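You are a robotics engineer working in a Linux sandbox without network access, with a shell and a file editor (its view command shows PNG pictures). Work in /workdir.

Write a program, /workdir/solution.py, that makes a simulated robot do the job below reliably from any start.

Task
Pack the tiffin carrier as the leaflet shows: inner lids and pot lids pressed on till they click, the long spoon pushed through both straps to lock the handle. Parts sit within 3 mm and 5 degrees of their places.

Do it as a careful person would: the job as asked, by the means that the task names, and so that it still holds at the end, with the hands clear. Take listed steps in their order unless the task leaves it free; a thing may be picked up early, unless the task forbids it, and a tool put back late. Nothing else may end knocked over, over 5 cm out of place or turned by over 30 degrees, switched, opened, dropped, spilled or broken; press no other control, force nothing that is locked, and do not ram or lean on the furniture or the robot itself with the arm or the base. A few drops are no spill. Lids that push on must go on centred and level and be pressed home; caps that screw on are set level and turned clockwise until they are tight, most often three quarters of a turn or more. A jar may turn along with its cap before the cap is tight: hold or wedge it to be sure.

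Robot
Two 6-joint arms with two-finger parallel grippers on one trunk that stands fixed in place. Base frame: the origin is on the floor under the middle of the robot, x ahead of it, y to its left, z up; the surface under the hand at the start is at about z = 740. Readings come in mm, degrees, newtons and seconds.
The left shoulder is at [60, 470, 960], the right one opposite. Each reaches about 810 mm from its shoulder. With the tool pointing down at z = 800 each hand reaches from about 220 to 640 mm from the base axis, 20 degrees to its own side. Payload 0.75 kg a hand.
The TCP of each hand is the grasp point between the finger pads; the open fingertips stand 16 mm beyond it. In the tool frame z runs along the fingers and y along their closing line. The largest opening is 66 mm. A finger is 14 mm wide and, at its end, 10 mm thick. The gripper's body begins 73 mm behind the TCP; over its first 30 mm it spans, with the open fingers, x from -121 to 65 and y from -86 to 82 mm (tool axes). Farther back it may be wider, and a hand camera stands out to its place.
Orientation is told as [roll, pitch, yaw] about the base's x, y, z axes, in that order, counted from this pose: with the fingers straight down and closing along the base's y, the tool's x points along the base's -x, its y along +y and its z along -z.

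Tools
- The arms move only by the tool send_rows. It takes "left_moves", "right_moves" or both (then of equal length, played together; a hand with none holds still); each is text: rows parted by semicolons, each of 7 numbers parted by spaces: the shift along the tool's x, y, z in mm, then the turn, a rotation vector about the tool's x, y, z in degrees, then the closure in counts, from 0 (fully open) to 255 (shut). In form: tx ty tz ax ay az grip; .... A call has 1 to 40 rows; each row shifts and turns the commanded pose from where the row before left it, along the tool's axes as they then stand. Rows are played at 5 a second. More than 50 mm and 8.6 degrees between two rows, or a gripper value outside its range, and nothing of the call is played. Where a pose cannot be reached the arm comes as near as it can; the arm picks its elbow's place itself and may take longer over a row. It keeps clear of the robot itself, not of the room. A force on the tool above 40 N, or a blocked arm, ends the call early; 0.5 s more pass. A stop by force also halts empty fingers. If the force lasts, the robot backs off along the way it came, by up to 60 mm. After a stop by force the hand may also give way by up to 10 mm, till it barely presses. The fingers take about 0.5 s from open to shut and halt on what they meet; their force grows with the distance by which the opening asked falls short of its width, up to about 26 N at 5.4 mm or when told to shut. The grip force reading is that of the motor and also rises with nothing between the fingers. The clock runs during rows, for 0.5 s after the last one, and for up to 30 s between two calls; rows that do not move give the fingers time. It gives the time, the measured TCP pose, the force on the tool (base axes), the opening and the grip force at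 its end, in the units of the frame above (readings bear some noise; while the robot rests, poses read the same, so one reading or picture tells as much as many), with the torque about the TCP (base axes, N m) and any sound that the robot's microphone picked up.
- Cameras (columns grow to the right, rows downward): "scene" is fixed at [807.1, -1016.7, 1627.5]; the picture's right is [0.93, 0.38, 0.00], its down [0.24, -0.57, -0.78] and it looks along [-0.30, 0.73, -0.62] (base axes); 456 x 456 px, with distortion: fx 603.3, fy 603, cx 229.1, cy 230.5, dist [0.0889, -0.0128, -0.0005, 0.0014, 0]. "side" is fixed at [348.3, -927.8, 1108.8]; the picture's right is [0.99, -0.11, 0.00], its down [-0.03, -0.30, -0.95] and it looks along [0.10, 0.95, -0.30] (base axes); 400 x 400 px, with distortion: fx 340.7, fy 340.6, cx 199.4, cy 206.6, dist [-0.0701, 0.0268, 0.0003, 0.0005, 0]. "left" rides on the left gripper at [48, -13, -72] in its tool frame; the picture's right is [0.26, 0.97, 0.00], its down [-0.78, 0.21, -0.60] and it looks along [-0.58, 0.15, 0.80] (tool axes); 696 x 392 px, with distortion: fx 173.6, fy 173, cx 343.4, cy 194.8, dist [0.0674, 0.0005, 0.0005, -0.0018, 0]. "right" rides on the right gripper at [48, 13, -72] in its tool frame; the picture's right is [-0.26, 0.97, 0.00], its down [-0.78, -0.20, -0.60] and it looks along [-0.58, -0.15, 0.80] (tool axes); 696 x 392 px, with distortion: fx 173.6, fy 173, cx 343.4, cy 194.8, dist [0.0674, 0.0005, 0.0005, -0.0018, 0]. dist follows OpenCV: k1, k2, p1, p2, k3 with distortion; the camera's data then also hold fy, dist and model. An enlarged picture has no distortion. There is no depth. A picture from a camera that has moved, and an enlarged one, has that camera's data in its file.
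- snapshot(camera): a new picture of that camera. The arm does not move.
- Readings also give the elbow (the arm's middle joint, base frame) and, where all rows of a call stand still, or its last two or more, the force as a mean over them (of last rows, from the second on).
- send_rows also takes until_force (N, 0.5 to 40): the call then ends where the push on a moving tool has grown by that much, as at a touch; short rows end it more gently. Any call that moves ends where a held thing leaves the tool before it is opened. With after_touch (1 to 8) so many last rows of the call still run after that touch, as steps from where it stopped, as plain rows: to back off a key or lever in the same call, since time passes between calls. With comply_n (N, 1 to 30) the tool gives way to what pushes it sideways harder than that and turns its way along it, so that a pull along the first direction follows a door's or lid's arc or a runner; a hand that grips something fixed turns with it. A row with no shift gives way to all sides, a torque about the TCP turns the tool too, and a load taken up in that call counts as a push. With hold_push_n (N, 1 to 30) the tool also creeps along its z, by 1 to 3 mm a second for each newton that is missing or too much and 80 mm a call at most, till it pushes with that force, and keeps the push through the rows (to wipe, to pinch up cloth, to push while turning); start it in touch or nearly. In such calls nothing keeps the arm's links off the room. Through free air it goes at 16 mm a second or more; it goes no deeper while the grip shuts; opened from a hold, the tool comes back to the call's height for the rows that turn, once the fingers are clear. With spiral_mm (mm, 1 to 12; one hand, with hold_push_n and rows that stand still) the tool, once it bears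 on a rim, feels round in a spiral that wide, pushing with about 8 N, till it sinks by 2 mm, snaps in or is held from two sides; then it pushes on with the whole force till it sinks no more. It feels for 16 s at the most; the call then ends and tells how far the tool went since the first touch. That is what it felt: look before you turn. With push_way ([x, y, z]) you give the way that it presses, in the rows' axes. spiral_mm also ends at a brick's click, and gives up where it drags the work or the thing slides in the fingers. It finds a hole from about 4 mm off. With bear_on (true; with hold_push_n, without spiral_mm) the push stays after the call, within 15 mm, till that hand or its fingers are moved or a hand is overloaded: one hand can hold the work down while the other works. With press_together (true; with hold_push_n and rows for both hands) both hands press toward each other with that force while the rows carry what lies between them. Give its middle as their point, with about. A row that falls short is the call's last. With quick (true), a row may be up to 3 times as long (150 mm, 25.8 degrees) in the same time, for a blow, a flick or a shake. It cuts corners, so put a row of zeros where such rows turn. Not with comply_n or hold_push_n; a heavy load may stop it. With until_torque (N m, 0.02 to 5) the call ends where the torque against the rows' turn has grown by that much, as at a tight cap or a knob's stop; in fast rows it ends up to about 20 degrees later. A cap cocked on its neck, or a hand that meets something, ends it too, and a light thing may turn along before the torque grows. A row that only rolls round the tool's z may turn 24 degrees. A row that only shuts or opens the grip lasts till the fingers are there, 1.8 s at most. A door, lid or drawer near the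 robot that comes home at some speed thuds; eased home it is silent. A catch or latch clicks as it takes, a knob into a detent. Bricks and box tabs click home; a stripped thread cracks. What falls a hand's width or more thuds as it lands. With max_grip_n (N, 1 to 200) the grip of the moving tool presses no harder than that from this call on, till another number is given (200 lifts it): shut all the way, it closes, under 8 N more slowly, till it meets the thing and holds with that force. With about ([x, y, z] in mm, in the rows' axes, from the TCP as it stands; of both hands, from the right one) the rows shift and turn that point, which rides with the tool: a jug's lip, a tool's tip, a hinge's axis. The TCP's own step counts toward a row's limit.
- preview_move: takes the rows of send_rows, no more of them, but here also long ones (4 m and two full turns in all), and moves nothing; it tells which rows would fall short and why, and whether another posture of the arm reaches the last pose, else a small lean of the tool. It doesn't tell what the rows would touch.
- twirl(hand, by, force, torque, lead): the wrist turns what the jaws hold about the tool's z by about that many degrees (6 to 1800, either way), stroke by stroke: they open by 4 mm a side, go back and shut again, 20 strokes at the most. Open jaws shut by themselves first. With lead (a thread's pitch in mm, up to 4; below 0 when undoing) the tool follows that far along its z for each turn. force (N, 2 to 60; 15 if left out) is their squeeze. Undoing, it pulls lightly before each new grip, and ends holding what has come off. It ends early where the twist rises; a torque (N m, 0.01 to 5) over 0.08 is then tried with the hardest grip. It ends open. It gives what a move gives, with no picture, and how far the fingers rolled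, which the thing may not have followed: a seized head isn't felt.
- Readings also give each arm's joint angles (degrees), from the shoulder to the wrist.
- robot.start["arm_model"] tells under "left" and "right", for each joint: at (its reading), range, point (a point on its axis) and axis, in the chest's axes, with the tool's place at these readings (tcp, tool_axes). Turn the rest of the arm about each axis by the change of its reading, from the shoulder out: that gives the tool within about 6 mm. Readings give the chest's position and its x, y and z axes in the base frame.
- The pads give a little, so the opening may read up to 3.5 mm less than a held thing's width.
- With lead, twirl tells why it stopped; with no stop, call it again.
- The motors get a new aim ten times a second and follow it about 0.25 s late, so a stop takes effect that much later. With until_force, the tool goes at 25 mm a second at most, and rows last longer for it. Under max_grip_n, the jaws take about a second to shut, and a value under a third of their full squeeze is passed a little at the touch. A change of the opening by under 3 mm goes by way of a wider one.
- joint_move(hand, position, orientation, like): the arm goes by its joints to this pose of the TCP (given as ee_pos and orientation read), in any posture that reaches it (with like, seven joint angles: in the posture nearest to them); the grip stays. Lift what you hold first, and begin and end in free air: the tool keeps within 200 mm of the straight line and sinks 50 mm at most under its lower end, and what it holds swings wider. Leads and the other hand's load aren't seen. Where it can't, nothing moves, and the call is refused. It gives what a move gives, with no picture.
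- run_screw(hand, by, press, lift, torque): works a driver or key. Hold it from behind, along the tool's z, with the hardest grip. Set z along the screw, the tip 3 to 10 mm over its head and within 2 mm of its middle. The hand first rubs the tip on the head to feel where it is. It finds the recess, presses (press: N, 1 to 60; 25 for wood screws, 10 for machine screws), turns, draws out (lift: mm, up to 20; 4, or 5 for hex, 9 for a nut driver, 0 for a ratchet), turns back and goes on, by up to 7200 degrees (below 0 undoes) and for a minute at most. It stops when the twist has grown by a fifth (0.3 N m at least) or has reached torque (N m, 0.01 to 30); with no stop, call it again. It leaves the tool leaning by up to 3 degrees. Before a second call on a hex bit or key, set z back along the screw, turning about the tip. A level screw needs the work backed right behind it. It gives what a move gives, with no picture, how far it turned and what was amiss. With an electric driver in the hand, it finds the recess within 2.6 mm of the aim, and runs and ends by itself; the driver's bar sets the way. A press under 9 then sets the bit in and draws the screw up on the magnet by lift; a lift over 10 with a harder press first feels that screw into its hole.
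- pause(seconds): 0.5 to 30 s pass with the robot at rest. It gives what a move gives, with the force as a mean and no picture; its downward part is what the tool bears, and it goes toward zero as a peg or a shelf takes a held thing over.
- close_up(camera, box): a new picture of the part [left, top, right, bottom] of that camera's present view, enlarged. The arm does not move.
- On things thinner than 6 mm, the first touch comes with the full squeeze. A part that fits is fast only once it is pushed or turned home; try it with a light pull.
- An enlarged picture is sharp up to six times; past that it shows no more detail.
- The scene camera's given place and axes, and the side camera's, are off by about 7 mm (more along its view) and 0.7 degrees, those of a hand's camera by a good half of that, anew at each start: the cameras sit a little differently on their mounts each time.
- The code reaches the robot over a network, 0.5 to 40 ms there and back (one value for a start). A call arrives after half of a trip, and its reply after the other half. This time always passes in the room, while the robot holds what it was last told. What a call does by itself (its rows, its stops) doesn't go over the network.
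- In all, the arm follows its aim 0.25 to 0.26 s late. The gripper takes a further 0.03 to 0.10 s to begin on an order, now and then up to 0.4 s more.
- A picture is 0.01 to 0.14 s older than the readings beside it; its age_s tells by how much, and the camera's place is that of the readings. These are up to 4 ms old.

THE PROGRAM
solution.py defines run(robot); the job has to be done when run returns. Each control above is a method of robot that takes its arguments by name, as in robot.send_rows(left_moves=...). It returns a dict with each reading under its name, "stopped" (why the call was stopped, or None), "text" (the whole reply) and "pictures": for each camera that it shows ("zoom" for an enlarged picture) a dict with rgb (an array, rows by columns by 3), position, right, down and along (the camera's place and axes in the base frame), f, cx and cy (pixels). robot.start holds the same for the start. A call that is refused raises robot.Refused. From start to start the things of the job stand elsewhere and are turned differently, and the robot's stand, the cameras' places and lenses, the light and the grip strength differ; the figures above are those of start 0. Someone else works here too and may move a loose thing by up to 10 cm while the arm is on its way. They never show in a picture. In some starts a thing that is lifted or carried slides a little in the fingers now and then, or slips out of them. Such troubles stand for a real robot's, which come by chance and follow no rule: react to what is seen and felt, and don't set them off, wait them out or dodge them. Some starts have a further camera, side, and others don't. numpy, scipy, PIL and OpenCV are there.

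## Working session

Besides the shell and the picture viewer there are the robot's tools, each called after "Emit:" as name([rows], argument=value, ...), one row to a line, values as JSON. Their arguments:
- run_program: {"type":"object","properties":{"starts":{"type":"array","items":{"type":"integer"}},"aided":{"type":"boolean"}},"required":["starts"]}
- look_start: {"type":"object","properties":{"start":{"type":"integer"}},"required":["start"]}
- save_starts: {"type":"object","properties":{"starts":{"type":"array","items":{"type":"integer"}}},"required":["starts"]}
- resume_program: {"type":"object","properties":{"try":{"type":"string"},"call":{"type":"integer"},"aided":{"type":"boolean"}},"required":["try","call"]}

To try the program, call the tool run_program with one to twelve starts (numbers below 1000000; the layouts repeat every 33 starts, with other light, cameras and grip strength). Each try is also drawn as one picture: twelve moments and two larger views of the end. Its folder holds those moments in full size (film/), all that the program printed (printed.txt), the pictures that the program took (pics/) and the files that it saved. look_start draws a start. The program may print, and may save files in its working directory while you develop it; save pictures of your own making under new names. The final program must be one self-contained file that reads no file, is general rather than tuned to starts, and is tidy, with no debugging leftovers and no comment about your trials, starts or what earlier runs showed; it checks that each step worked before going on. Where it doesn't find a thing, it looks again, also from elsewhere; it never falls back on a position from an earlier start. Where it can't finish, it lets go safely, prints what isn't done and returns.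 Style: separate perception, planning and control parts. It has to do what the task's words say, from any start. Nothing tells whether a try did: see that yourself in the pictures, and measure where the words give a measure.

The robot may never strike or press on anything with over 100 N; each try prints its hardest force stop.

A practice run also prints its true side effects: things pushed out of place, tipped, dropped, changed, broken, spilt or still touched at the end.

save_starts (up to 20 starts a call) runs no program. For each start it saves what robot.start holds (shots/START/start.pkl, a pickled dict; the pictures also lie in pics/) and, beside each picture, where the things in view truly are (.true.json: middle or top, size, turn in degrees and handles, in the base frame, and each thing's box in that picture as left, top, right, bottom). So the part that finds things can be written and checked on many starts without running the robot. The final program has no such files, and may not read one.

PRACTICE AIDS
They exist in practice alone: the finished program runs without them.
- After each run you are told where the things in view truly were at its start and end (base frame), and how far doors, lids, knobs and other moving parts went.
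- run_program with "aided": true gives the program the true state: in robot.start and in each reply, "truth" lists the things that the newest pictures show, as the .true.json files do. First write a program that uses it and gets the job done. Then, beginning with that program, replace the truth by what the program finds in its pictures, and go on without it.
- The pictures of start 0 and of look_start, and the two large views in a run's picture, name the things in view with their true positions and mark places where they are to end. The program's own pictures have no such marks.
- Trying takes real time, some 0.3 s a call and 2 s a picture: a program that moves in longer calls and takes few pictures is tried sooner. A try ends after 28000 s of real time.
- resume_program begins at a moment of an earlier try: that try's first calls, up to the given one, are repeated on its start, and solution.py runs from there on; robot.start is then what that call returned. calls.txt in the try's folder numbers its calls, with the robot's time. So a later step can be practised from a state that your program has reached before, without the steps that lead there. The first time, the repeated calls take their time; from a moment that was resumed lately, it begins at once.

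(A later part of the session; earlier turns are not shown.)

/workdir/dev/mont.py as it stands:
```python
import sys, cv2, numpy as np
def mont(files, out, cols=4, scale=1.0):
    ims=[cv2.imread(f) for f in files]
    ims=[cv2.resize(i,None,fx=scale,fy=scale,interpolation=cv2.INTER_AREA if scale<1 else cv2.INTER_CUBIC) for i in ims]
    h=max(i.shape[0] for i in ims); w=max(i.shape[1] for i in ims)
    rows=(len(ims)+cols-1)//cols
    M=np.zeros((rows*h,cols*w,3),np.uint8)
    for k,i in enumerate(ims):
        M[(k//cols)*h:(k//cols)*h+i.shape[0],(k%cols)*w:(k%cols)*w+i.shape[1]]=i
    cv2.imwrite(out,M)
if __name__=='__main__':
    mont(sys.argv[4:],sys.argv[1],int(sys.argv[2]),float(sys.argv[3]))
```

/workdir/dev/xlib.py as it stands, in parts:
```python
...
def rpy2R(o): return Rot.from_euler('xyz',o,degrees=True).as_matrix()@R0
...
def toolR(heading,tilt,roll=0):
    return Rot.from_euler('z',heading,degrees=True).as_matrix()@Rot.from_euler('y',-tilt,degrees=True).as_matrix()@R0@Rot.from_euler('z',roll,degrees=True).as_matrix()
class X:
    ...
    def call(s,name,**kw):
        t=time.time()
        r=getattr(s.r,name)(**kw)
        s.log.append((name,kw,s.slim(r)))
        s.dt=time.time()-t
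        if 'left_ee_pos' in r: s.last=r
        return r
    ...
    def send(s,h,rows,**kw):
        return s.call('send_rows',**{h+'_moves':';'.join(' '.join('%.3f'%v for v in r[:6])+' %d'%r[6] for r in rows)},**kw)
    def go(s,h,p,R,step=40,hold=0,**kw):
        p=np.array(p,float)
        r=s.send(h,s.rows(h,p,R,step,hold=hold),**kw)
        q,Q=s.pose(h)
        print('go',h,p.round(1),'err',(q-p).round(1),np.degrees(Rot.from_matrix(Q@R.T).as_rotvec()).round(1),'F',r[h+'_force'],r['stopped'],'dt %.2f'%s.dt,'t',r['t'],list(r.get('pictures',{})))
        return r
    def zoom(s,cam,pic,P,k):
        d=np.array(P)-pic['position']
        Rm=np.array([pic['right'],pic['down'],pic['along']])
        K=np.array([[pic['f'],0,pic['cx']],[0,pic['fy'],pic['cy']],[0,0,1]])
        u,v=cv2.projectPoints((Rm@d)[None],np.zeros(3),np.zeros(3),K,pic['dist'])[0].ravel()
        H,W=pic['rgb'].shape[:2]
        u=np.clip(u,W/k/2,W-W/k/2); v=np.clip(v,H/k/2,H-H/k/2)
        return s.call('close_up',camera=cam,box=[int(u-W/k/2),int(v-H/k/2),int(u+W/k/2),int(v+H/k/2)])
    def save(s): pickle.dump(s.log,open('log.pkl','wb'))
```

View /tmp/m.png

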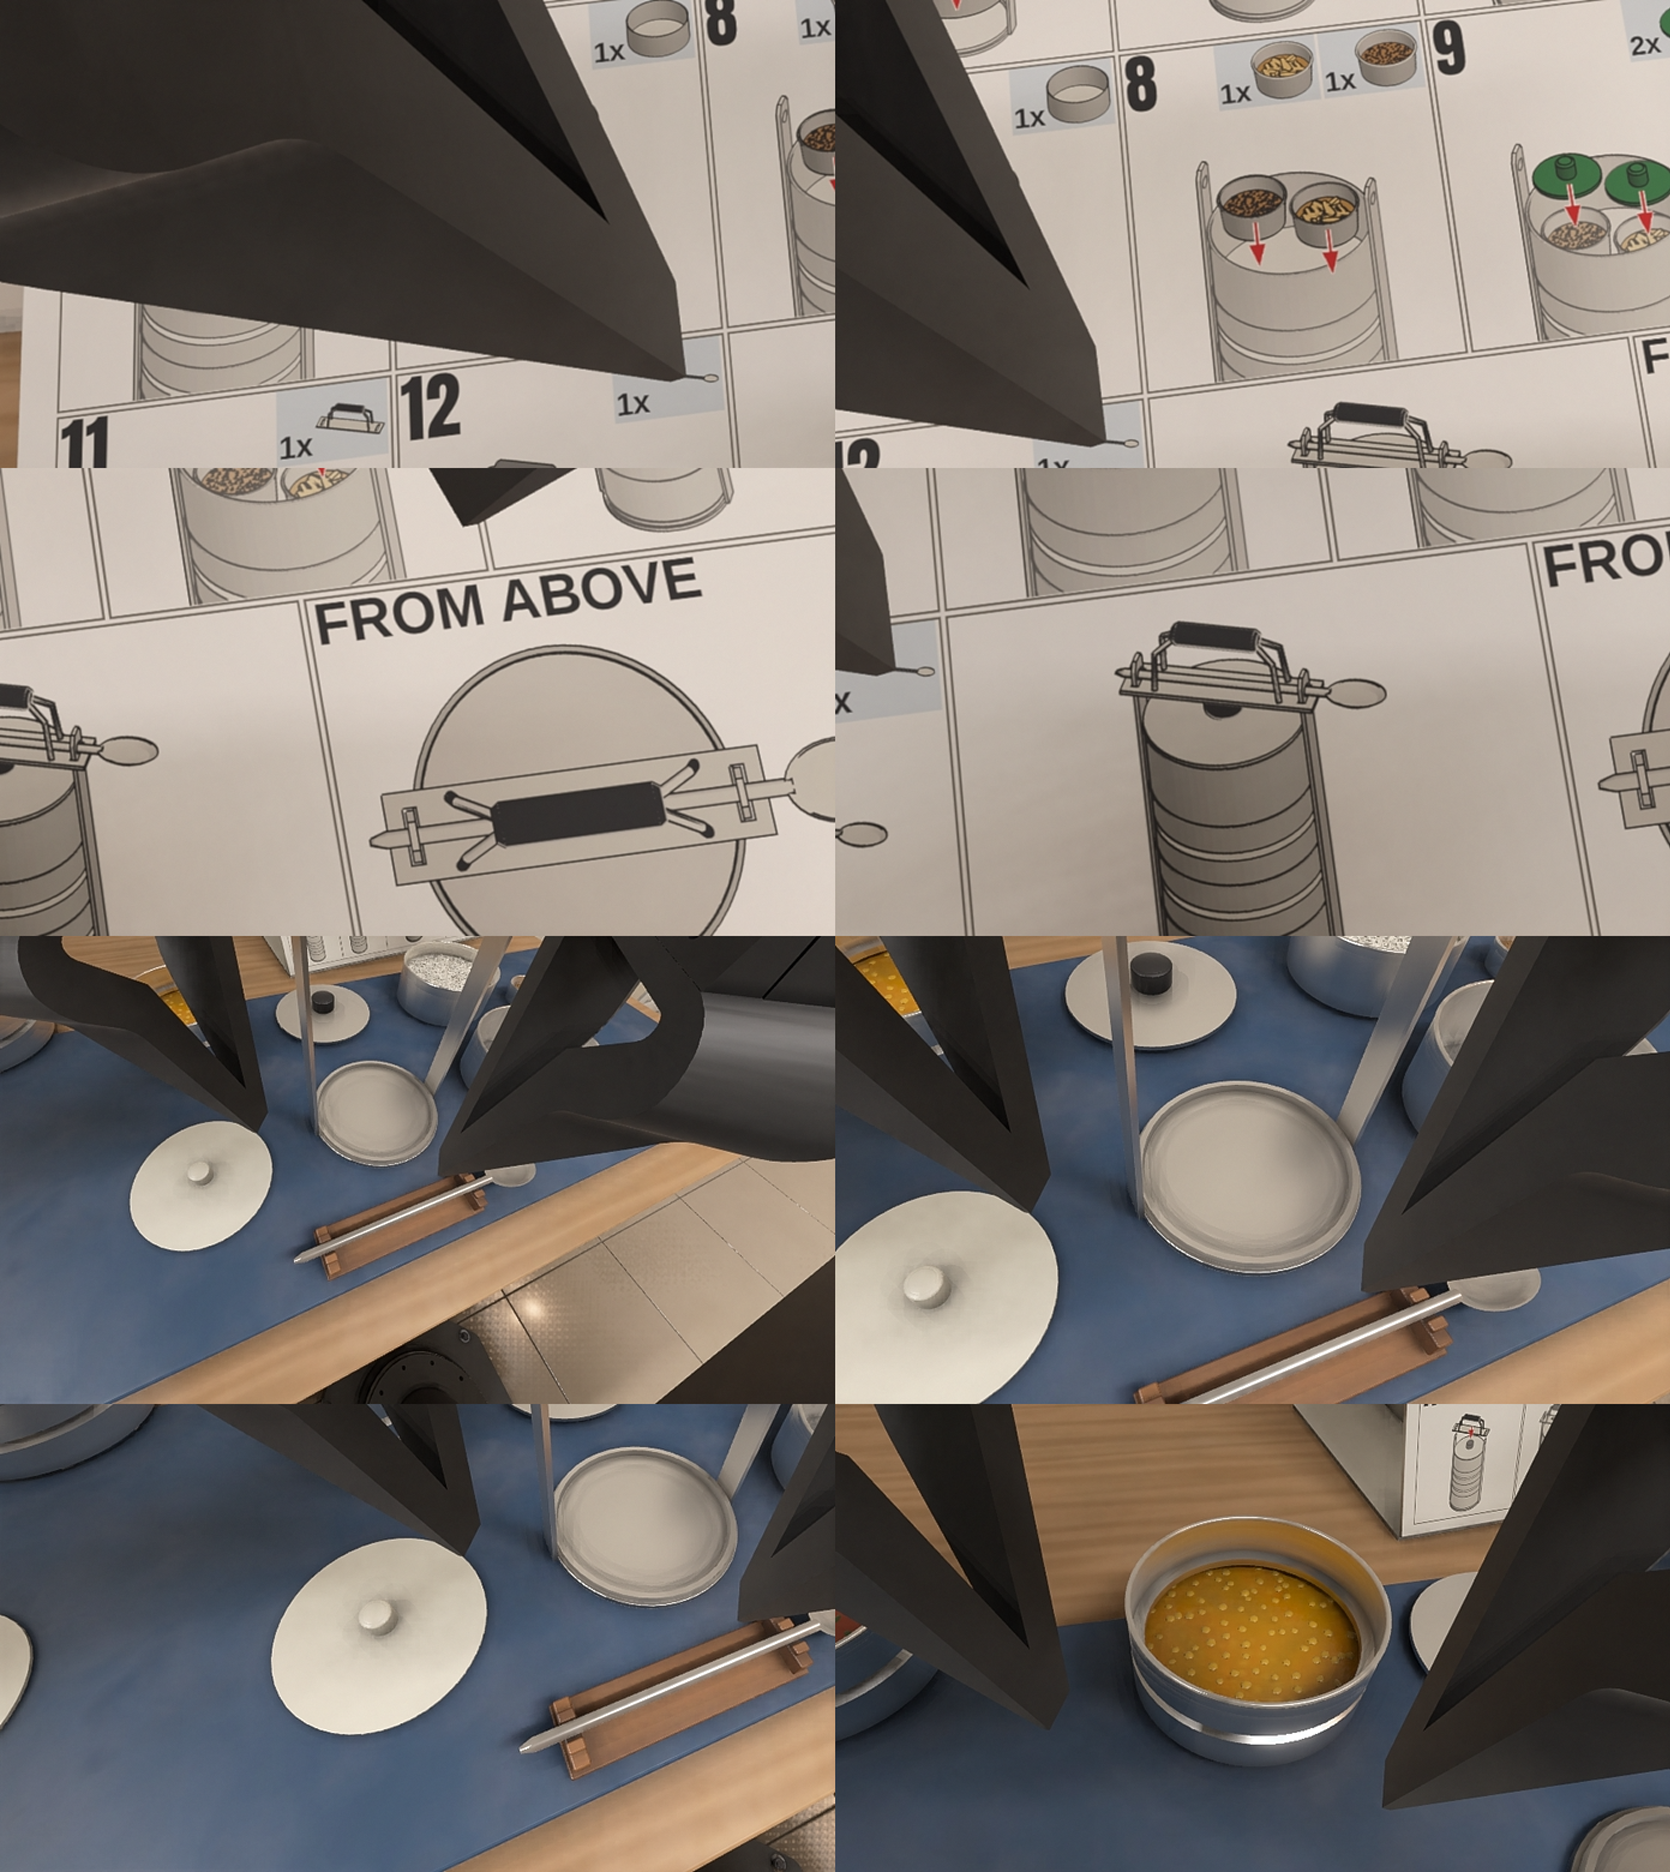

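```bash
cd /workdir; cat > dev/e3.py <<'E'
def run(robot):
    x=X(robot)
    T={}
    for t in robot.start['truth']: T.setdefault(t['name'],np.array(t['centre']))
    F=T['carrier frame']
    side=robot.start['pictures']['side']
    x.go('left',[280,300,1080],toolR(-20,0))
    x.go('right',[280,-300,1080],toolR(20,0))
    rng=np.random.default_rng(1)
    for h,sg in (('right',-1),('left',1)):
        x.grip[h]=255
        P=[([300,-300,1000],20,0,0),([450,-350,900],15,0,0),([550,-250,880],25,20,0),([450,-200,900],-20,30,0),([450,-250,900],80,30,0),([350,-200,880],40,0,0),([350,-200,880],40,0,50),([350,-200,880],40,0,-50),
           ([F[0]-70,F[1]*-sg-30,900],0,45,0),([F[0]-70,F[1]*-sg-30,960],30,45,0),([F[0]-70,F[1]*-sg-30,1040],45,25,0),([F[0]-20,F[1]*-sg-70,1060],45,35,0),([300,-300,1000],20,0,0)]
        for p,hd,tl,rl in P:
            p=[p[0],-sg*p[1],p[2]]
            x.go(h,p,toolR(-sg*hd,tl,-sg*rl),hold=2)
            x.call('snapshot',camera=h)
        if F[1]==20:
            x.go(h,[300,sg*330,1100],toolR(sg*-10,60),hold=2)
            for g in (255,220,190,128,64,0):
                x.grip[h]=g
                r=x.send(h,[[0]*6+[g]]*3); print(g,r[h+'_grip_width'],r[h+'_grip_force'])
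                x.call('snapshot',camera=h)
                if g in(255,128,0): x.call('close_up',camera=h,box=[250,120,450,233])
        x.go(h,[280,sg*300,1080],toolR(-sg*20,0))
    if F[1]==20:
        for g,rl in ((0,0),(0,90),(255,90)):
            x.grip['right']=g
            x.go('right',[350,-400,1010],toolR(0,0,rl),hold=2)
            x.zoom('side',side,[350,-400,1100],2.2)
    x.save()
E
cat dev/xlib.py dev/e3.py > solution.py
```

```text
(no output)
```

Emit:
run_program(starts=[0,6,17], aided=true)

```text
start 0: the program ran to its end; ended at 94 s after 94 calls; force stops 0; side effects: none; picture: runs/006_start0/film.png
truly, at the start (base frame, mm): carrier frame middle [415.0, 20.0, 875.0], turned -90.0 degrees; rice tier middle [550.0, -140.0, 777.0], turned -90.0 degrees; dal tier middle [585.0, 168.0, 777.0], turned 100.0 degrees; rasam tier middle [633.0, 373.0, 777.0], turned 9.0 degrees; empty tier middle [400.0, -140.0, 777.0], turned -90.0 degrees; spice powder pot middle [515.0, -255.0, 762.0], turned -90.0 degrees; cashew pot middle [528.0, -404.0, 762.0], turned 162.0 degrees; carrier lid middle [570.0, 20.0, 764.0], turned -90.0 degrees; carrier handle middle [335.0, -280.0, 777.0], turned -90.0 degrees; long spoon middle [312.0, 28.0, 768.0], turned -90.0 degrees; inner lid middle [400.0, 180.0, 758.0], turned -90.0 degrees; inner lid middle [430.0, 393.0, 758.0], turned -3.0 degrees; pot lid middle [377.0, -415.0, 758.0], turned -106.0 degrees; pot lid middle [425.0, -255.0, 760.0], turned -90.0 degrees; spoon rest middle [312.0, 45.0, 760.0], turned -90.0 degrees; blue board middle [460.0, 20.0, 745.0], turned -90.0 degrees
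truly, at the end (base frame, mm): carrier frame middle [415.0, 20.0, 875.0], turned -90.0 degrees; rice tier middle [550.0, -140.0, 777.0], turned -90.0 degrees; dal tier middle [585.0, 168.0, 777.0], turned 100.0 degrees; rasam tier middle [633.0, 373.0, 777.0], turned 9.0 degrees; empty tier middle [400.0, -140.0, 777.0], turned -90.0 degrees; spice powder pot middle [515.0, -255.0, 762.0], turned -90.0 degrees; cashew pot middle [528.0, -404.0, 762.0], turned 162.0 degrees; carrier lid middle [570.0, 20.0, 764.0], turned -90.0 degrees; carrier handle middle [335.0, -280.0, 777.0], turned -90.0 degrees; long spoon middle [312.0, 28.0, 768.0], turned -90.0 degrees; inner lid middle [400.0, 180.0, 758.0], turned -90.0 degrees; inner lid middle [430.0, 393.0, 758.0], turned -3.0 degrees; pot lid middle [377.0, -415.0, 758.0], turned -106.0 degrees; pot lid middle [425.0, -255.0, 760.0], turned -90.0 degrees; spoon rest middle [312.0, 45.0, 760.0], turned -90.0 degrees; orange t-shirt middle [388.0, 612.0, 778.0]
 t 28.9 []
go right [ 395.  -50. 1060.] err [  3.    1.6 -12.1] [-0.7  1.2  0. ] F [3.6, 5.2, 0.8] None dt 1.30 t 30.3 []
go right [ 300. -300. 1000.] err [1.7 2.4 4.1] [ 1.3 -0.7  0.2] F [3.4, 2.3, -0.5] None dt 2.13 t 32.6 []
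go right [ 300. -330. 1100.] err [-1.8 -1.7  2.8] [ 0.1  0.  -0. ] F [2.2, 1.0, 1.9] None dt 2.44 t 35.2 []
255 0.1 20.8
220 10.0 0.1
190 17.1 0.0
128 33.3 0.0
64 49.2 0.0
0 66.1 0.0
go right [ 280. -300. 1080.] err [-0.3 -2.2 -1.6] [-0.1 -0.4 -0.1] F [-2.8, -1.7, -2.0] None dt 2.21 t 45.5 []
go left [ 300.  300. 1000.] err [-0.5 -1.5  1.6] [-0.3 -0.3 -0.2] F [0.0, -0.7, 1.8] None dt 1.50 t 47.0 []
go left [450. 350. 900.] err [-4.6  1.9 -2.8] [0.3 0.6 0.2] F [-2.1, 0.7, 0.4] None dt 1.18 t 48.9 []
go left [550. 250. 880.] err [3.3 2.  0.4] [0.2 0.4 0.3] F [-3.9, 2.0, 0.9] None dt 1.11 t 50.6 []
go left [450. 200. 900.] err [ 1.7 -1.2 -7.9] [ 0.4 -0.5 -0.2] F [1.9, -1.9, -2.0] None dt 1.35 t 52.8 []
go left [450. 250. 900.] err [-4.7  1.7  7.8] [-0.7 -0.1 -0. ] F [-3.7, 1.9, 0.3] None dt 2.22 t 56.3 []
go left [350. 200. 880.] err [ 4.1  1.2 -0.2] [ 0.2 -0.4  0.3] F [-1.7, 2.5, -0.3] None dt 1.64 t 58.6 []
go left [350. 200. 880.] err [ 0.4 -1.6 -0.5] [ 0.   0.3 -0.6] F [0.0, -0.8, -0.9] None dt 1.75 t 61.0 []
go left [350. 200. 880.] err [-0.4  0.1 -2.4] [0.3 0.3 0.5] F [0.6, -1.2, -0.8] None dt 2.88 t 64.5 []
go left [345.  50. 900.] err [-2.4  2.3  1.3] [-0.2 -0.3 -0.3] F [-0.8, 3.8, 0.9] None dt 3.31 t 68.0 []
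go left [345.  50. 960.] err [ 0.7 -2.6 -6.5] [1.2 0.1 0.4] F [1.4, -4.4, -1.6] None dt 1.38 t 69.8 []
go left [ 345.   50. 1040.] err [-1.2  4.2  7.7] [-1.  -0.1 -0.3] F [-2.7, 2.6, -1.6] None dt 1.87 t 71.5 []
go left [ 395.   90. 1060.] err [ 2.5 -3.1 -6.6] [0.8 0.5 0.1] F [3.2, -3.2, 1.1] None dt 1.35 t 72.8 []
go left [ 300.  300. 1000.] err [ 2.9 -0.8  0.4] [-1.1 -0.6 -0.3] F [2.0, -1.9, -0.4] None dt 2.17 t 75.2 []
go left [ 300.  330. 1100.] err [-3.9 -0.3  1.6] [-0.3 -0.1  0.3] F [2.1, -1.5, 1.8] None dt 2.49 t 77.7 []
255 0.1 20.1
220 10.1 0.0
190 17.0 0.0
128 33.2 0.0
64 49.1 0.2
0 66.3 0.1
go left [ 280.  300. 1080.] err [-1.6  1.7  0. ] [-0.2 -0.6 -0.1] F [-1.3, 1.3, -2.3] None dt 1.58 t 87.4 []
go right [ 350. -400. 1010.] err [1.4 0.6 1.6] [ 0.1 -0.3  0.1] F [1.1, 0.7, 1.0] None dt 2.04 t 89.2 []
go right [ 350. -400. 1010.] err [ 0.   0.3 -0.3] [0.1 0.3 0.2] F [0.7, -1.1, 1.5] None dt 2.32 t 92.5 []
go right [ 350. -400. 1010.] err [ 0.   0.2 -0.4] [-0.1  0.3 -0.3] F [0.8, -0.8, 0.2] None dt 1.09 t 93.6 []

start 6: the program ran to its end; ended at 65 s after 56 calls; force stops 0; side effects: none; picture: runs/006_start6/film.png
truly, at the start (base frame, mm): carrier frame middle [465.0, 70.0, 875.0], turned -90.0 degrees; rice tier middle [600.0, -90.0, 777.0], turned -90.0 degrees; dal tier middle [668.0, 228.0, 777.0], turned 94.0 degrees; rasam tier middle [568.0, 373.0, 777.0], turned 95.0 degrees; empty tier middle [450.0, -90.0, 777.0], turned -90.0 degrees; spice powder pot middle [596.0, -209.0, 762.0], turned -163.0 degrees; cashew pot middle [625.0, -312.0, 762.0], turned 25.0 degrees; carrier lid middle [616.0, 90.0, 764.0], turned -91.0 degrees; carrier handle middle [385.0, -230.0, 777.0], turned -90.0 degrees; long spoon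 middle [362.0, 78.0, 768.0], turned -90.0 degrees; inner lid middle [450.0, 230.0, 758.0], turned -90.0 degrees; inner lid middle [364.0, 426.0, 758.0], turned -60.0 degrees; pot lid middle [477.0, -326.0, 760.0], turned 139.0 degrees; pot lid middle [475.0, -205.0, 760.0], turned -90.0 degrees; spoon rest middle [362.0, 95.0, 760.0], turned -90.0 degrees; blue board middle [510.0, 70.0, 745.0], turned -90.0 degrees
truly, at the end (base frame, mm): carrier frame middle [455.0, 40.0, 875.0], turned -76.0 degrees; rice tier middle [600.0, -90.0, 777.0], turned -90.0 degrees; dal tier middle [668.0, 228.0, 777.0], turned 94.0 degrees; rasam tier middle [568.0, 373.0, 777.0], turned 95.0 degrees; empty tier middle [450.0, -90.0, 777.0], turned -90.0 degrees; spice powder pot middle [596.0, -209.0, 762.0], turned -163.0 degrees; cashew pot middle [625.0, -312.0, 762.0], turned 25.0 degrees; carrier lid middle [616.0, 90.0, 764.0], turned -91.0 degrees; carrier handle middle [385.0, -230.0, 777.0], turned -90.0 degrees; long spoon middle [362.0, 78.0, 768.0], turned -90.0 degrees; inner lid middle [450.0, 230.0, 758.0], turned -90.0 degrees; inner lid middle [364.0, 426.0, 758.0], turned -60.0 degrees; pot lid middle [477.0, -326.0, 760.0], turned 139.0 degrees; pot lid middle [475.0, -205.0, 760.0], turned -90.0 degrees; spoon rest middle [362.0, 95.0, 760.0], turned -90.0 degrees
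1] F [-2.5, -1.1, -0.8] None dt 2.34 t 14.1 []
go right [ 350. -200.  880.] err [ 1.9 -0.8 -0.4] [-0.1 -0.5  0.2] F [-2.7, -2.9, -0.2] None dt 2.18 t 16.5 []
go right [ 350. -200.  880.] err [1.1 0.6 0.6] [-0.1  0.1  0.3] F [-1.5, -1.1, -0.5] None dt 1.56 t 18.8 []
go right [ 350. -200.  880.] err [1.1 0.9 0.4] [ 0.   0.1 -0.7] F [1.1, 1.9, 0.8] None dt 2.45 t 22.4 []
go right [395.  40. 900.] err [-3.2 -1.8 -2.1] [-0.4  0.1  0.2] F [-2.1, -6.4, 0.5] None dt 2.61 t 26.0 []
go right [395.  40. 960.] err [  1.5  -0.5 -11.7] [-1.1  0.3 -0.4] F [2.1, 5.0, 0.0] None dt 1.22 t 27.7 []
go right [ 395.   40. 1040.] err [-2.2 -2.  11.8] [ 0.9 -0.4  0.3] F [-4.4, -7.2, -3.4] None dt 1.35 t 29.5 []
go right [ 445.    0. 1060.] err [  3.4   1.2 -13. ] [-1.   1.  -0.2] F [4.7, 5.9, 1.8] None dt 1.57 t 30.8 []
go right [ 300. -300. 1000.] err [0.7 2.8 3.2] [ 1.7 -1.1  0.3] F [3.5, 1.8, -0.1] None dt 1.99 t 33.6 []
go right [ 280. -300. 1080.] err [-3.2 -1.7 -5.5] [-0.3  0.6  0. ] F [0.3, 0.5, -1.4] None dt 1.31 t 34.5 []
go left [ 300.  300. 1000.] err [-0.1 -1.3  3.8] [-0.6 -0.6 -0. ] F [-0.7, -0.4, 2.2] None dt 1.20 t 36.1 []
go left [450. 350. 900.] err [-5.4  2.3 -4.3] [ 0.2  1.1 -0.2] F [-3.5, 1.0, -0.1] None dt 1.80 t 38.0 []
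go left [550. 250. 880.] err [ 2.9  1.6 -0.4] [0.4 0.2 0.4] F [-4.8, 2.3, 0.6] None dt 2.00 t 39.8 []
go left [450. 200. 900.] err [ 2.3 -0.6 -7.3] [ 0.2 -0.  -0.3] F [3.3, -2.4, -1.0] None dt 2.74 t 41.9 []
go left [450. 250. 900.] err [-3.4  0.1  8.3] [-0.4 -0.6  0. ] F [-2.9, 1.2, -0.1] None dt 3.04 t 45.5 []
go left [350. 200. 880.] err [3.1 0.7 0.1] [ 0.  -0.1  0.1] F [-2.4, 2.9, -0.1] None dt 2.46 t 47.9 []
go left [350. 200. 880.] err [ 2.1 -0.1  0.4] [ 0.1 -0.1 -0.2] F [1.4, 0.1, 1.6] None dt 1.45 t 50.2 []
go left [350. 200. 880.] err [-1.2 -1.2 -1. ] [0.2 0.2 0.2] F [1.1, -1.0, 1.3] None dt 2.11 t 53.8 []
go left [395. 100. 900.] err [-2.   3.6  0.8] [-0.2 -0.  -0. ] F [-1.2, 4.4, 1.0] None dt 2.04 t 57.3 []
go left [395. 100. 960.] err [ 0.8 -4.8 -7.1] [ 1.   0.2 -0. ] F [1.3, -4.2, -1.7] None dt 1.18 t 59.1 []
go left [ 395.  100. 1040.] err [-3.9  3.1  5.4] [-0.7 -0.3  0.1] F [-3.5, 2.9, -1.9] None dt 1.62 t 60.9 []
go left [ 445.  140. 1060.] err [ 3.8 -1.  -7.8] [ 0.6  0.8 -0.1] F [4.1, -4.3, 0.9] None dt 1.05 t 62.2 []
go left [ 300.  300. 1000.] err [0.2 1.2 3.5] [-0.9 -0.7 -0.3] F [1.4, -0.8, 0.3] None dt 1.99 t 64.4 []
go left [ 280.  300. 1080.] err [ 1.   0.6 -3.3] [0.3 0.4 0.4] F [0.4, -0.5, -1.8] None dt 1.23 t 65.3 []

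start 17: the program ran to its end; ended at 65 s after 56 calls; force stops 0; side effects: none; picture: runs/006_start17/film.png
truly, at the start (base frame, mm): carrier frame middle [415.0, 70.0, 875.0], turned -90.0 degrees; rice tier middle [550.0, -90.0, 777.0], turned -90.0 degrees; dal tier middle [550.0, 230.0, 777.0], turned -90.0 degrees; rasam tier middle [548.0, 414.0, 777.0], turned 30.0 degrees; empty tier middle [400.0, -90.0, 777.0], turned -90.0 degrees; spice powder pot middle [574.0, -203.0, 762.0], turned 92.0 degrees; cashew pot middle [412.0, -355.0, 762.0], turned -35.0 degrees; carrier lid middle [570.0, 70.0, 764.0], turned -90.0 degrees; carrier handle middle [335.0, -230.0, 777.0], turned -90.0 degrees; long spoon middle [312.0, 78.0, 768.0], turned -90.0 degrees; inner lid middle [400.0, 230.0, 758.0], turned -90.0 degrees; inner lid middle [352.0, 395.0, 758.0], turned 10.0 degrees; pot lid middle [425.0, -285.0, 760.0], turned -90.0 degrees; pot lid middle [425.0, -205.0, 760.0], turned -90.0 degrees; spoon rest middle [312.0, 95.0, 760.0], turned -90.0 degrees; blue board middle [460.0, 70.0, 745.0], turned -90.0 degrees
truly, at the end (base frame, mm): carrier frame middle [373.0, 44.0, 875.0], turned -22.0 degrees; rice tier middle [550.0, -90.0, 777.0], turned -90.0 degrees; dal tier middle [550.0, 230.0, 777.0], turned -90.0 degrees; rasam tier middle [548.0, 414.0, 777.0], turned 30.0 degrees; empty tier middle [400.0, -90.0, 777.0], turned -90.0 degrees; spice powder pot middle [574.0, -203.0, 762.0], turned 92.0 degrees; cashew pot middle [412.0, -355.0, 762.0], turned -35.0 degrees; carrier lid middle [570.0, 70.0, 764.0], turned -90.0 degrees; carrier handle middle [335.0, -230.0, 777.0], turned -90.0 degrees; long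 spoon middle [295.0, 77.0, 768.0], turned -96.0 degrees; inner lid middle [400.0, 230.0, 758.0], turned -90.0 degrees; inner lid middle [352.0, 395.0, 758.0], turned 10.0 degrees; pot lid middle [425.0, -285.0, 760.0], turned -90.0 degrees; pot lid middle [425.0, -205.0, 760.0], turned -90.0 degrees; spoon rest middle [296.0, 94.0, 760.0], turned -96.0 degrees; blue board middle [460.0, 70.0, 745.0], turned -90.0 degrees
, -1.3, -0.6] None dt 2.37 t 13.8 []
go right [ 350. -200.  880.] err [ 2.2 -3.3  0.2] [ 0.1 -0.1 -0.1] F [-2.9, -1.9, 0.3] None dt 2.00 t 16.1 []
go right [ 350. -200.  880.] err [-0.2  0.7 -0.2] [-0.1 -0.1 -0.2] F [-2.4, -2.3, -0.3] None dt 1.58 t 18.4 []
go right [ 350. -200.  880.] err [ 0.3  1.7 -0.1] [ 0.   0.  -0.1] F [-1.5, -2.2, -1.0] None dt 2.66 t 22.0 []
go right [345.  40. 900.] err [-0.6  0.1 -2.9] [-0.7  0.2  0.4] F [-1.0, -5.9, -1.3] None dt 2.64 t 25.5 []
go right [345.  40. 960.] err [-0.2  2.1 -8.9] [-0.7 -0.1 -0.4] F [1.2, 5.4, -0.9] None dt 1.55 t 27.2 []
go right [ 345.   40. 1040.] err [-1.4 -5.9  8.8] [ 0.9 -0.2 -0.1] F [-2.7, -5.5, -2.8] None dt 1.65 t 29.0 []
go right [ 395.    0. 1060.] err [  5.2   0.4 -11. ] [-0.7  1.   0. ] F [3.9, 5.7, 0.9] None dt 1.30 t 30.3 []
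go right [ 300. -300. 1000.] err [0.6 0.9 1.9] [ 1.4 -0.8  0.3] F [3.3, 2.5, 0.0] None dt 2.36 t 33.0 []
go right [ 280. -300. 1080.] err [-2.3 -1.  -2.6] [-0.5  0.7  0.1] F [0.0, -0.8, -2.4] None dt 1.12 t 34.1 []
go left [ 300.  300. 1000.] err [-0.2 -0.2  4.9] [-0.6 -0.6 -0. ] F [0.2, -0.8, 2.3] None dt 1.43 t 35.7 []
go left [450. 350. 900.] err [-2.6  2.8 -6.5] [0.2 1.1 0.1] F [-2.7, 1.3, 0.4] None dt 2.15 t 37.6 []
go left [550. 250. 880.] err [-1.2 -3.2 -0.1] [0.3 0.5 0.1] F [-4.3, 1.9, 0.7] None dt 1.29 t 39.3 []
go left [450. 200. 900.] err [ 4.1  0.2 -6.8] [ 0.3 -0.6 -0.2] F [3.3, -3.1, -1.7] None dt 2.37 t 41.5 []
go left [450. 250. 900.] err [-3.1  0.4  7.7] [-0.6 -0.2 -0. ] F [-2.1, 0.9, 0.4] None dt 2.50 t 45.0 []
go left [350. 200. 880.] err [ 1.6  3.  -1. ] [ 0.2 -0.2 -0.2] F [-2.6, 2.5, -0.8] None dt 1.66 t 47.3 []
go left [350. 200. 880.] err [ 0.7 -0.2 -1. ] [ 0.  -0.1  0.2] F [-1.6, 2.5, -0.2] None dt 1.69 t 49.6 []
go left [350. 200. 880.] err [ 0.2  0.3 -0.6] [0.1 0.3 0.6] F [-2.7, 2.1, -1.2] None dt 3.08 t 53.2 []
go left [345. 100. 900.] err [-1.2 -0.1  1.4] [ 0.3 -0.1 -0.9] F [-1.5, 3.0, -0.4] None dt 2.95 t 56.7 []
go left [345. 100. 960.] err [-0.8 -1.5 -6.6] [ 0.6 -0.   0.8] F [1.4, -3.6, -0.3] None dt 1.49 t 58.4 []
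go left [ 345.  100. 1040.] err [-2.1  3.4  4.2] [-0.7 -0.1 -0.3] F [-2.7, 2.4, -1.1] None dt 1.84 t 60.2 []
go left [ 395.  140. 1060.] err [ 1.9 -3.8 -4.3] [ 0.5  0.8 -0.2] F [2.9, -3.0, 0.5] None dt 1.03 t 61.5 []
go left [ 300.  300. 1000.] err [ 3.  -2.5  1.2] [-0.9 -0.8 -0.2] F [2.7, -2.6, 0.7] None dt 1.74 t 63.6 []
go left [ 280.  300. 1080.] err [-2.1  3.7 -3.4] [0.4 0.5 0.4] F [0.3, 0.3, -2.8] None dt 0.89 t 64.7 []
```

```bash
cd /workdir; A=runs/006_start0/pics; ls $A | grep png | tr '\n' ' '
```

```text
000_left.png 000_right.png 000_scene.png 000_side.png 004_right.png 007_right.png 009_right.png 011_right.png 014_right.png 016_right.png 018_right.png 021_right.png 023_right.png 026_right.png 028_right.png 030_right.png 033_right.png 036_right.png 037_zoom.png 039_right.png 042_right.png 044_right.png 045_zoom.png 047_right.png 049_right.png 050_zoom.png 054_left.png 056_left.png 059_left.png 061_left.png 064_left.png 066_left.png 068_left.png 071_left.png 073_left.png 076_left.png 078_left.png 080_left.png 083_left.png 086_left.png 087_zoom.png 089_left.png 092_left.png 094_left.png 095_zoom.png 097_left.png 099_left.png 100_zoom.png 104_zoom.png 107_zoom.png 109_zoom.png 
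```

```bash
cd /workdir; A=runs/006_start0/pics; python3 dev/mont.py /tmp/m.png 3 1.4 $A/10[479]_zoom.png;  python3 dev/mont.py /tmp/m2.png 2 1 $A/036_right.png $A/037_zoom.png $A/044_right.png $A/045_zoom.png $A/049_right.png $A/050_zoom.png; python3 - <<'E'
import cv2,numpy as np
a=cv2.imread('/tmp/m.png'); a=(255*(a/255.)**0.6).astype(np.uint8); cv2.imwrite('/tmp/m.png',a)
E
head -12 runs/006_start0/calls.txt
```

```text
1 1.8 s send_rows
2 2.9 s send_rows
3 4.4 s send_rows
4 4.4 s snapshot
5 6.3 s send_rows
6 6.3 s snapshot
7 8.1 s send_rows
8 8.1 s snapshot
9 10.2 s send_rows
10 10.2 s snapshot
11 13.7 s send_rows
12 13.8 s snapshot
```

View /tmp/m.png

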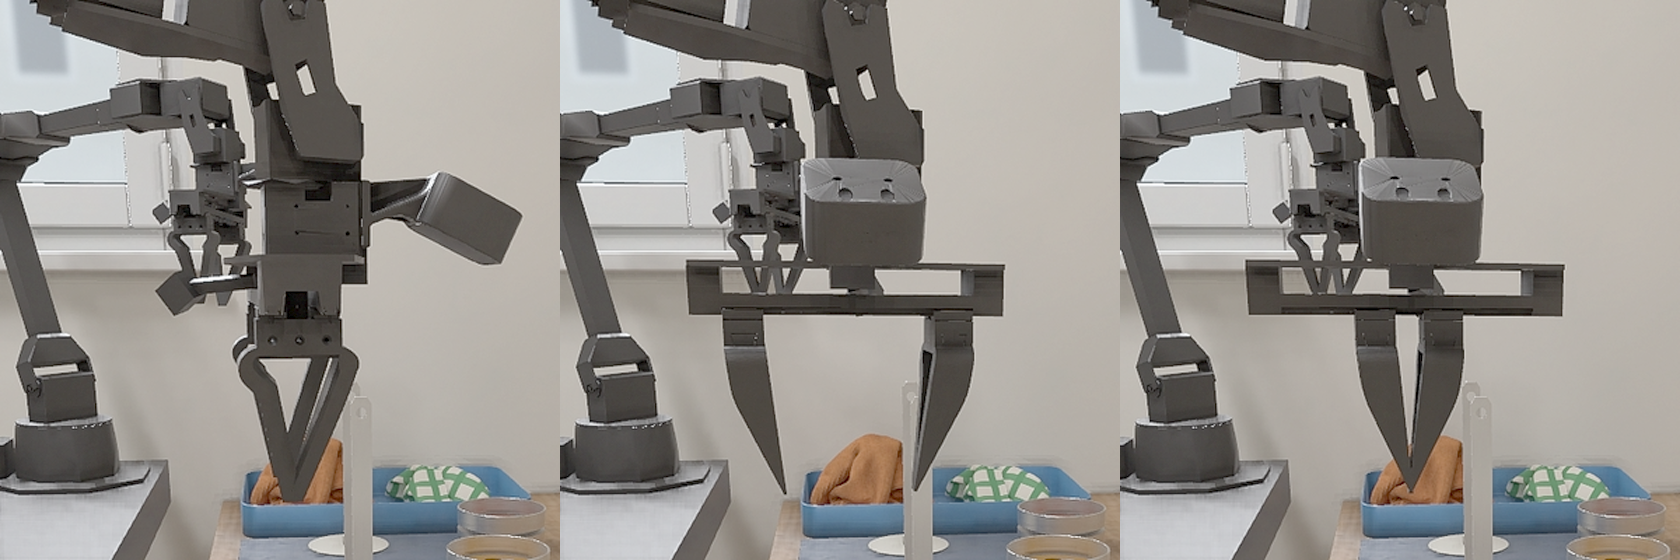

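View /tmp/m2.png

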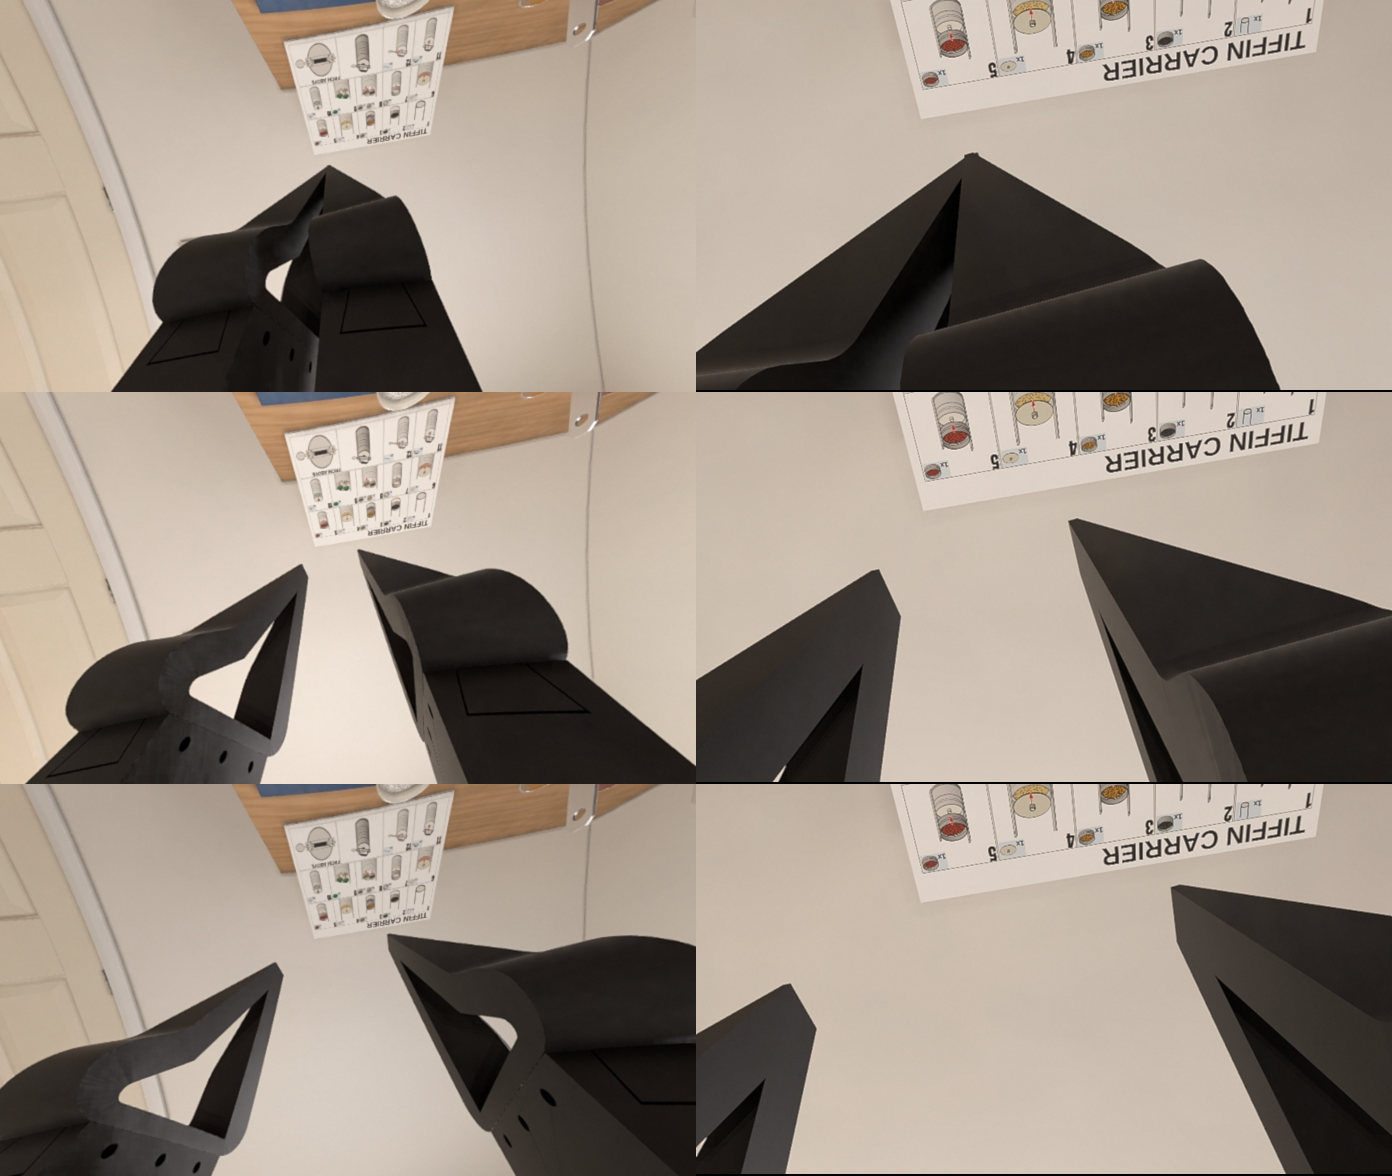

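```bash
cd /workdir; cat > dev/fit0.py <<'E'
import sys,glob,json,pickle,os
sys.path.insert(0,'/workdir/dev')
from xlib import *
from scipy.optimize import least_squares
def load(run):
    log=pickle.load(open(run+'/log.pkl','rb'))
    files=sorted(f for f in glob.glob(run+'/pics/*.png') if not os.path.basename(f).startswith('000'))
    out=[];last=log[0][2];k=0
    for n,kw,r in log[1:]:
        if 'left_ee_pos' in r: last=r
        if n in('snapshot','close_up'):
            p=dict(list(r['pictures'].values())[0]); p['rgb']=cv2.imread(files[k])[...,::-1]; p['file']=files[k]; p['cam']=kw['camera']; p['read']=last; p['truth']=r.get('truth'); k+=1
            out.append(p)
    return log,out
def campose(p):
    R=np.array([p['right'],p['down'],p['along']]).T
    u,s,v=np.linalg.svd(R); return u@v,np.array(p['position'],float)
def proj(p,Pc):
    x=Pc[:,0]/Pc[:,2];y=Pc[:,1]/Pc[:,2]
    if 'dist' in p:
        k1,k2,p1,p2,_=p['dist']; r2=x*x+y*y; g=1+k1*r2+k2*r2*r2
        x,y=x*g+2*p1*x*y+p2*(r2+2*x*x),y*g+p1*(r2+2*y*y)+2*p2*x*y
    return np.stack([p['f']*x+p['cx'],p.get('fy',p['f'])*y+p['cy']],1)
def circle(c,r,n=48):
    a=np.arange(n)*2*np.pi/n
    return np.stack([c[0]+r*np.cos(a),c[1]+r*np.sin(a),np.full(n,c[2])],1),np.stack([-np.sin(a),np.cos(a),0*a],1)
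def line(a,b,n):
    a=np.array(a,float);b=np.array(b,float);t=(np.arange(n)+.5)/n
    return a+t[:,None]*(b-a),np.tile((b-a)/np.linalg.norm(b-a),(n,1))
def scene(truth):
    C=[]
    for t in truth:
        c=np.array(t['centre']);n=t['name']
        if t.get('tilt',0): continue
        if 'tier' in n: C.append(circle(c+[0,0,26],57.6)+(1,))
        if n=='inner lid': C.append(circle(c+[0,0,-6],53.5)+(0,))
        if n=='carrier lid': C.append(circle(c+[0,0,-4],58)+(0,))
        if n=='pot lid': C.append(circle(c+[0,0,-2],24.5,24)+(0,))
        if n.endswith(' pot'): C.append(circle(c+[0,0,12],23.6,24)+(1,))
        if n=='blue board':
            q=[c+[sx*175,sy*430,5] for sx,sy in((1,1),(1,-1),(-1,-1),(-1,1))]
            for i in range(4): C.append(line(q[i],q[(i+1)%4],90 if i%2==0 else 40)+(0,))
    return np.vstack([c[0] for c in C]),np.vstack([c[1] for c in C]),np.concatenate([np.full(len(c[0]),c[2]) for c in C])
def sample(img,uv):
    return cv2.remap(img,uv[...,0].astype(np.float32),uv[...,1].astype(np.float32),cv2.INTER_LINEAR,borderMode=cv2.BORDER_REPLICATE)
def fmask(p):
    m=np.zeros(p['rgb'].shape[:2],np.uint8)
    if p['cam'] in('left','right') and 'dist' in p:
        poly=np.array([[329,158],[405,190],[440,260],[492,392],[105,392],[145,310],[160,250],[225,225]])
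        if p['cam']=='left': poly[:,0]=687-poly[:,0]
        cv2.fillPoly(m,[poly],1)
    return m
def fit(p,truth,R=None,t=None,coarse=True):
    if R is None: R,t=campose(p)
    P,Tn,kind=scene(truth)
    lab=cv2.cvtColor(np.ascontiguousarray(p['rgb']).astype(np.float32)/255,cv2.COLOR_RGB2Lab)
    H,W=lab.shape[:2]; m=fmask(p)
    def pr(R,t):
        Pc=(P-t)@R; ok=Pc[:,2]>20; Pc[~ok,2]=20
        uv=proj(p,Pc); d=proj(p,Pc+.1*Tn@R)-uv; d/=np.linalg.norm(d,axis=1)[:,None]+1e-9
        ok&=(uv[:,0]>4)&(uv[:,0]<W-5)&(uv[:,1]>4)&(uv[:,1]<H-5)&(np.hypot(Pc[:,0],Pc[:,1])<2.2*Pc[:,2])
        ok[ok]&=m[uv[ok,1].astype(int),uv[ok,0].astype(int)]==0
        return uv,np.stack([-d[:,1],d[:,0]],1),ok
    if coarse:
        g=cv2.GaussianBlur(lab,(0,0),1.0); gx=cv2.Sobel(g,-1,1,0)/8; gy=cv2.Sobel(g,-1,0,1)/8
        J=np.stack([(gx*gx).sum(2),(gx*gy).sum(2),(gy*gy).sum(2)],2); tr=J[...,0]+J[...,2]
        O=np.stack([J[...,0]-J[...,2],2*J[...,1]],2)/(tr[...,None]+4); O=cv2.GaussianBlur(O,(0,0),2.5)
        best=(-1e9,None)
        for w in np.stack(np.meshgrid(*[np.arange(-7,7.1,1.4)]*3),-1).reshape(-1,3):
            Rw=Rot.from_rotvec(np.radians(w)).as_matrix()@R
            uv,n,ok=pr(Rw,t); o=sample(O,uv[ok][None])[0]; n=n[ok]
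            s=(o[:,0]*(n[:,0]**2-n[:,1]**2)+o[:,1]*2*n[:,0]*n[:,1]).sum()
            if s>best[0]: best=(s,Rw)
        R=best[1]
    g=cv2.GaussianBlur(lab,(0,0),.6)
    for w in (9,7,5,4,3,2,2):
        uv,n,ok=pr(R,t); s=np.arange(-w-1,w+1.01,.25)
        prof=sample(g,uv[ok][:,None]+s[None,:,None]*n[ok][:,None])
        e=np.linalg.norm(prof[:,8:]-prof[:,:-8],axis=2); rid=np.maximum(0,2*prof[:,4:-4,0]-prof[:,8:,0]-prof[:,:-8,0])*2
        e=np.where(kind[ok][:,None]==1,rid,e); ss=s[4:-4]
        k=(e*np.exp(-.5*(ss/w)**2)).argmax(1); good=(e[np.arange(len(k)),k]>4)&(k>0)&(k<len(ss)-1)
        tgt=(uv[ok]+ss[k][:,None]*n[ok])[good]; nn=n[ok][good]; PP=P[ok][good]
        def res(x): return ((proj(p,(PP-t-x[3:])@(Rot.from_rotvec(x[:3]/200).as_matrix()@R))-tgt)*nn).sum(1)
        r=least_squares(res,np.zeros(6),loss='cauchy',f_scale=w/5)
        R=Rot.from_rotvec(r.x[:3]/200).as_matrix()@R; t=t+r.x[3:]
    uv,n,ok=pr(R,t)
    return R,t,(np.abs(r.fun)<.7).sum()/ok.sum(),ok.sum(),uv[ok]
if __name__=='__main__':
    out=[]
    for run in sys.argv[1:]:
        log,pics=load(run); truth=log[0][2]['truth']
        for p in pics:
            if 'dist' not in p or p['read'][p['cam']+'_grip_width']>1: continue
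            h=p['cam'];Rr,tr=campose(p)
            R,t,q,n,uv=fit(p,truth)
            tcp=np.array(p['read'][h+'_ee_pos']); dR=R@Rr.T; dt=dR@(tcp-tr)+t-tcp
            w=Rot.from_matrix(dR).as_rotvec(degrees=True); Rt=rpy2R(p['read'][h+'_orientation'])
            print(os.path.basename(p['file']),'q%.2f'%q,n,'w',w.round(1),'wtool',(Rt.T@w).round(1),'dtcp',dt.round(1),'tool',(Rt.T@dt).round(1),np.delete(p['read'][h+'_joint angles'],2).round().astype(int))
            out.append((run,h,q,n,R,t,Rr,tr,p['read']))
    pickle.dump(out,open('dev/calib.pkl','wb'))
E
python3 dev/fit0.py runs/006_start0 runs/006_start6 runs/006_start17
```

```text
004_right.png q0.75 432 w [-0.7 -0.3  3.6] wtool [ 0.7  0.  -3.6] dtcp [-3.7  4.5  1.3] tool [ 1.9  5.5 -1.3] [ 36 -12 114   0  78  15]
007_right.png q0.69 247 w [0.2 0.2 3.8] wtool [-0.2  0.2 -3.8] dtcp [-3.9  3.3  0.4] tool [ 2.9  4.2 -0.4] [ 17  16 101   0  64   2]
009_right.png q0.68 281 w [-1.5 -0.7  3.5] wtool [ 0.3 -0.  -3.9] dtcp [-6.4  3.7  0.4] tool [ 3.8  6.1 -1.8] [24 29 86  1 45 -2]
011_right.png q0.72 214 w [-2.2 -0.2  3.5] wtool [-0.1 -1.  -4. ] dtcp [-0.2  4.8  0.8] tool [ 1.2  4.4 -1.6] [ 46  22  98 -35  53  85]
014_right.png q0.86 236 w [-0.6 -1.1  3.8] wtool [-1.   0.4 -3.9] dtcp [-8.9 -3.9 -0.7] tool [ 5.   8.1 -2.2] [ 18  14 107  36  49 -84]
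016_right.png q0.76 372 w [-0.6  0.1  3.7] wtool [ 0.3  0.4 -3.7] dtcp [-5.9  0.9  1.1] tool [ 4.   4.5 -1.2] [ 43  16 106   0  59   3]
018_right.png q0.74 182 w [-0.4 -0.5  3.8] wtool [ 0.3 -0.6 -3.8] dtcp [-1.2  3.4  1.9] tool [ 1.8  3.1 -1.9] [ 43  16 104   0  60  53]
021_right.png q0.79 135 w [-0.9  0.4  3.8] wtool [-0.4  0.9 -3.8] dtcp [-7.  -5.3  1.2] tool [ 5.3  6.9 -1.3] [ 43  16 104   0  59 -47]
023_right.png q0.62 450 w [-3.  -1.   2.9] wtool [ 0.  -1.  -4.2] dtcp [-1.8  5.6 -1.2] tool [ 2.1  5.6 -0.4] [ 73  33  85 -52  59  99]
026_right.png q0.69 417 w [-2.7 -2.1  2.8] wtool [ 0.4 -0.5 -4.4] dtcp [-6.6  3.6 -3.2] tool [ 5.   6.4 -0.6] [ 68  19  96 -48  37  70]
028_right.png q0.88 361 w [-1.5 -1.7  3.2] wtool [ 0.6 -0.1 -3.9] dtcp [-7.8  1.5 -2.6] tool [5.1 6.6 0.4] [61 19 71 -7 66 17]
030_right.png q0.77 409 w [-1.9 -1.6  3.3] wtool [ 0.2  0.2 -4.1] dtcp [-6.9  1.5 -2.1] tool [ 4.3  5.9 -0.3] [53 14 80 -5 52 10]
033_right.png q0.75 441 w [-0.7 -0.3  3.6] wtool [ 0.7 -0.  -3.6] dtcp [-4.   4.5  1.4] tool [ 2.2  5.6 -1.3] [ 35 -11 113   1  77  15]Traceback (most recent call last):
  File "/workdir/dev/fit0.py", line 95, in <module>
    R,t,q,n,uv=fit(p,truth)
               ~~~^^^^^^^^^
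  File "/workdir/dev/fit0.py", line 71, in fit
    uv,n,ok=pr(Rw,t); o=sample(O,uv[ok][None])[0]; n=n[ok]
                        ~~~~~~^^^^^^^^^^^^^^^^
  File "/workdir/dev/fit0.py", line 45, in sample
    return cv2.remap(img,uv[...,0].astype(np.float32),uv[...,1].astype(np.float32),cv2.INTER_LINEAR,borderMode=cv2.BORDER_REPLICATE)
           ~~~~~~~~~^^^^^^^^^^^^^^^^^^^^^^^^^^^^^^^^^^^^^^^^^^^^^^^^^^^^^^^^^^^^^^^^^^^^^^^^^^^^^^^^^^^^^^^^^^^^^^^^^^^^^^^^^^^^^^^^
cv2.error: OpenCV(4.12.0) /io/opencv/modules/imgproc/src/imgwarp.cpp:1703: error: (-215:Assertion failed) !_map1.empty() in function 'remap'
```

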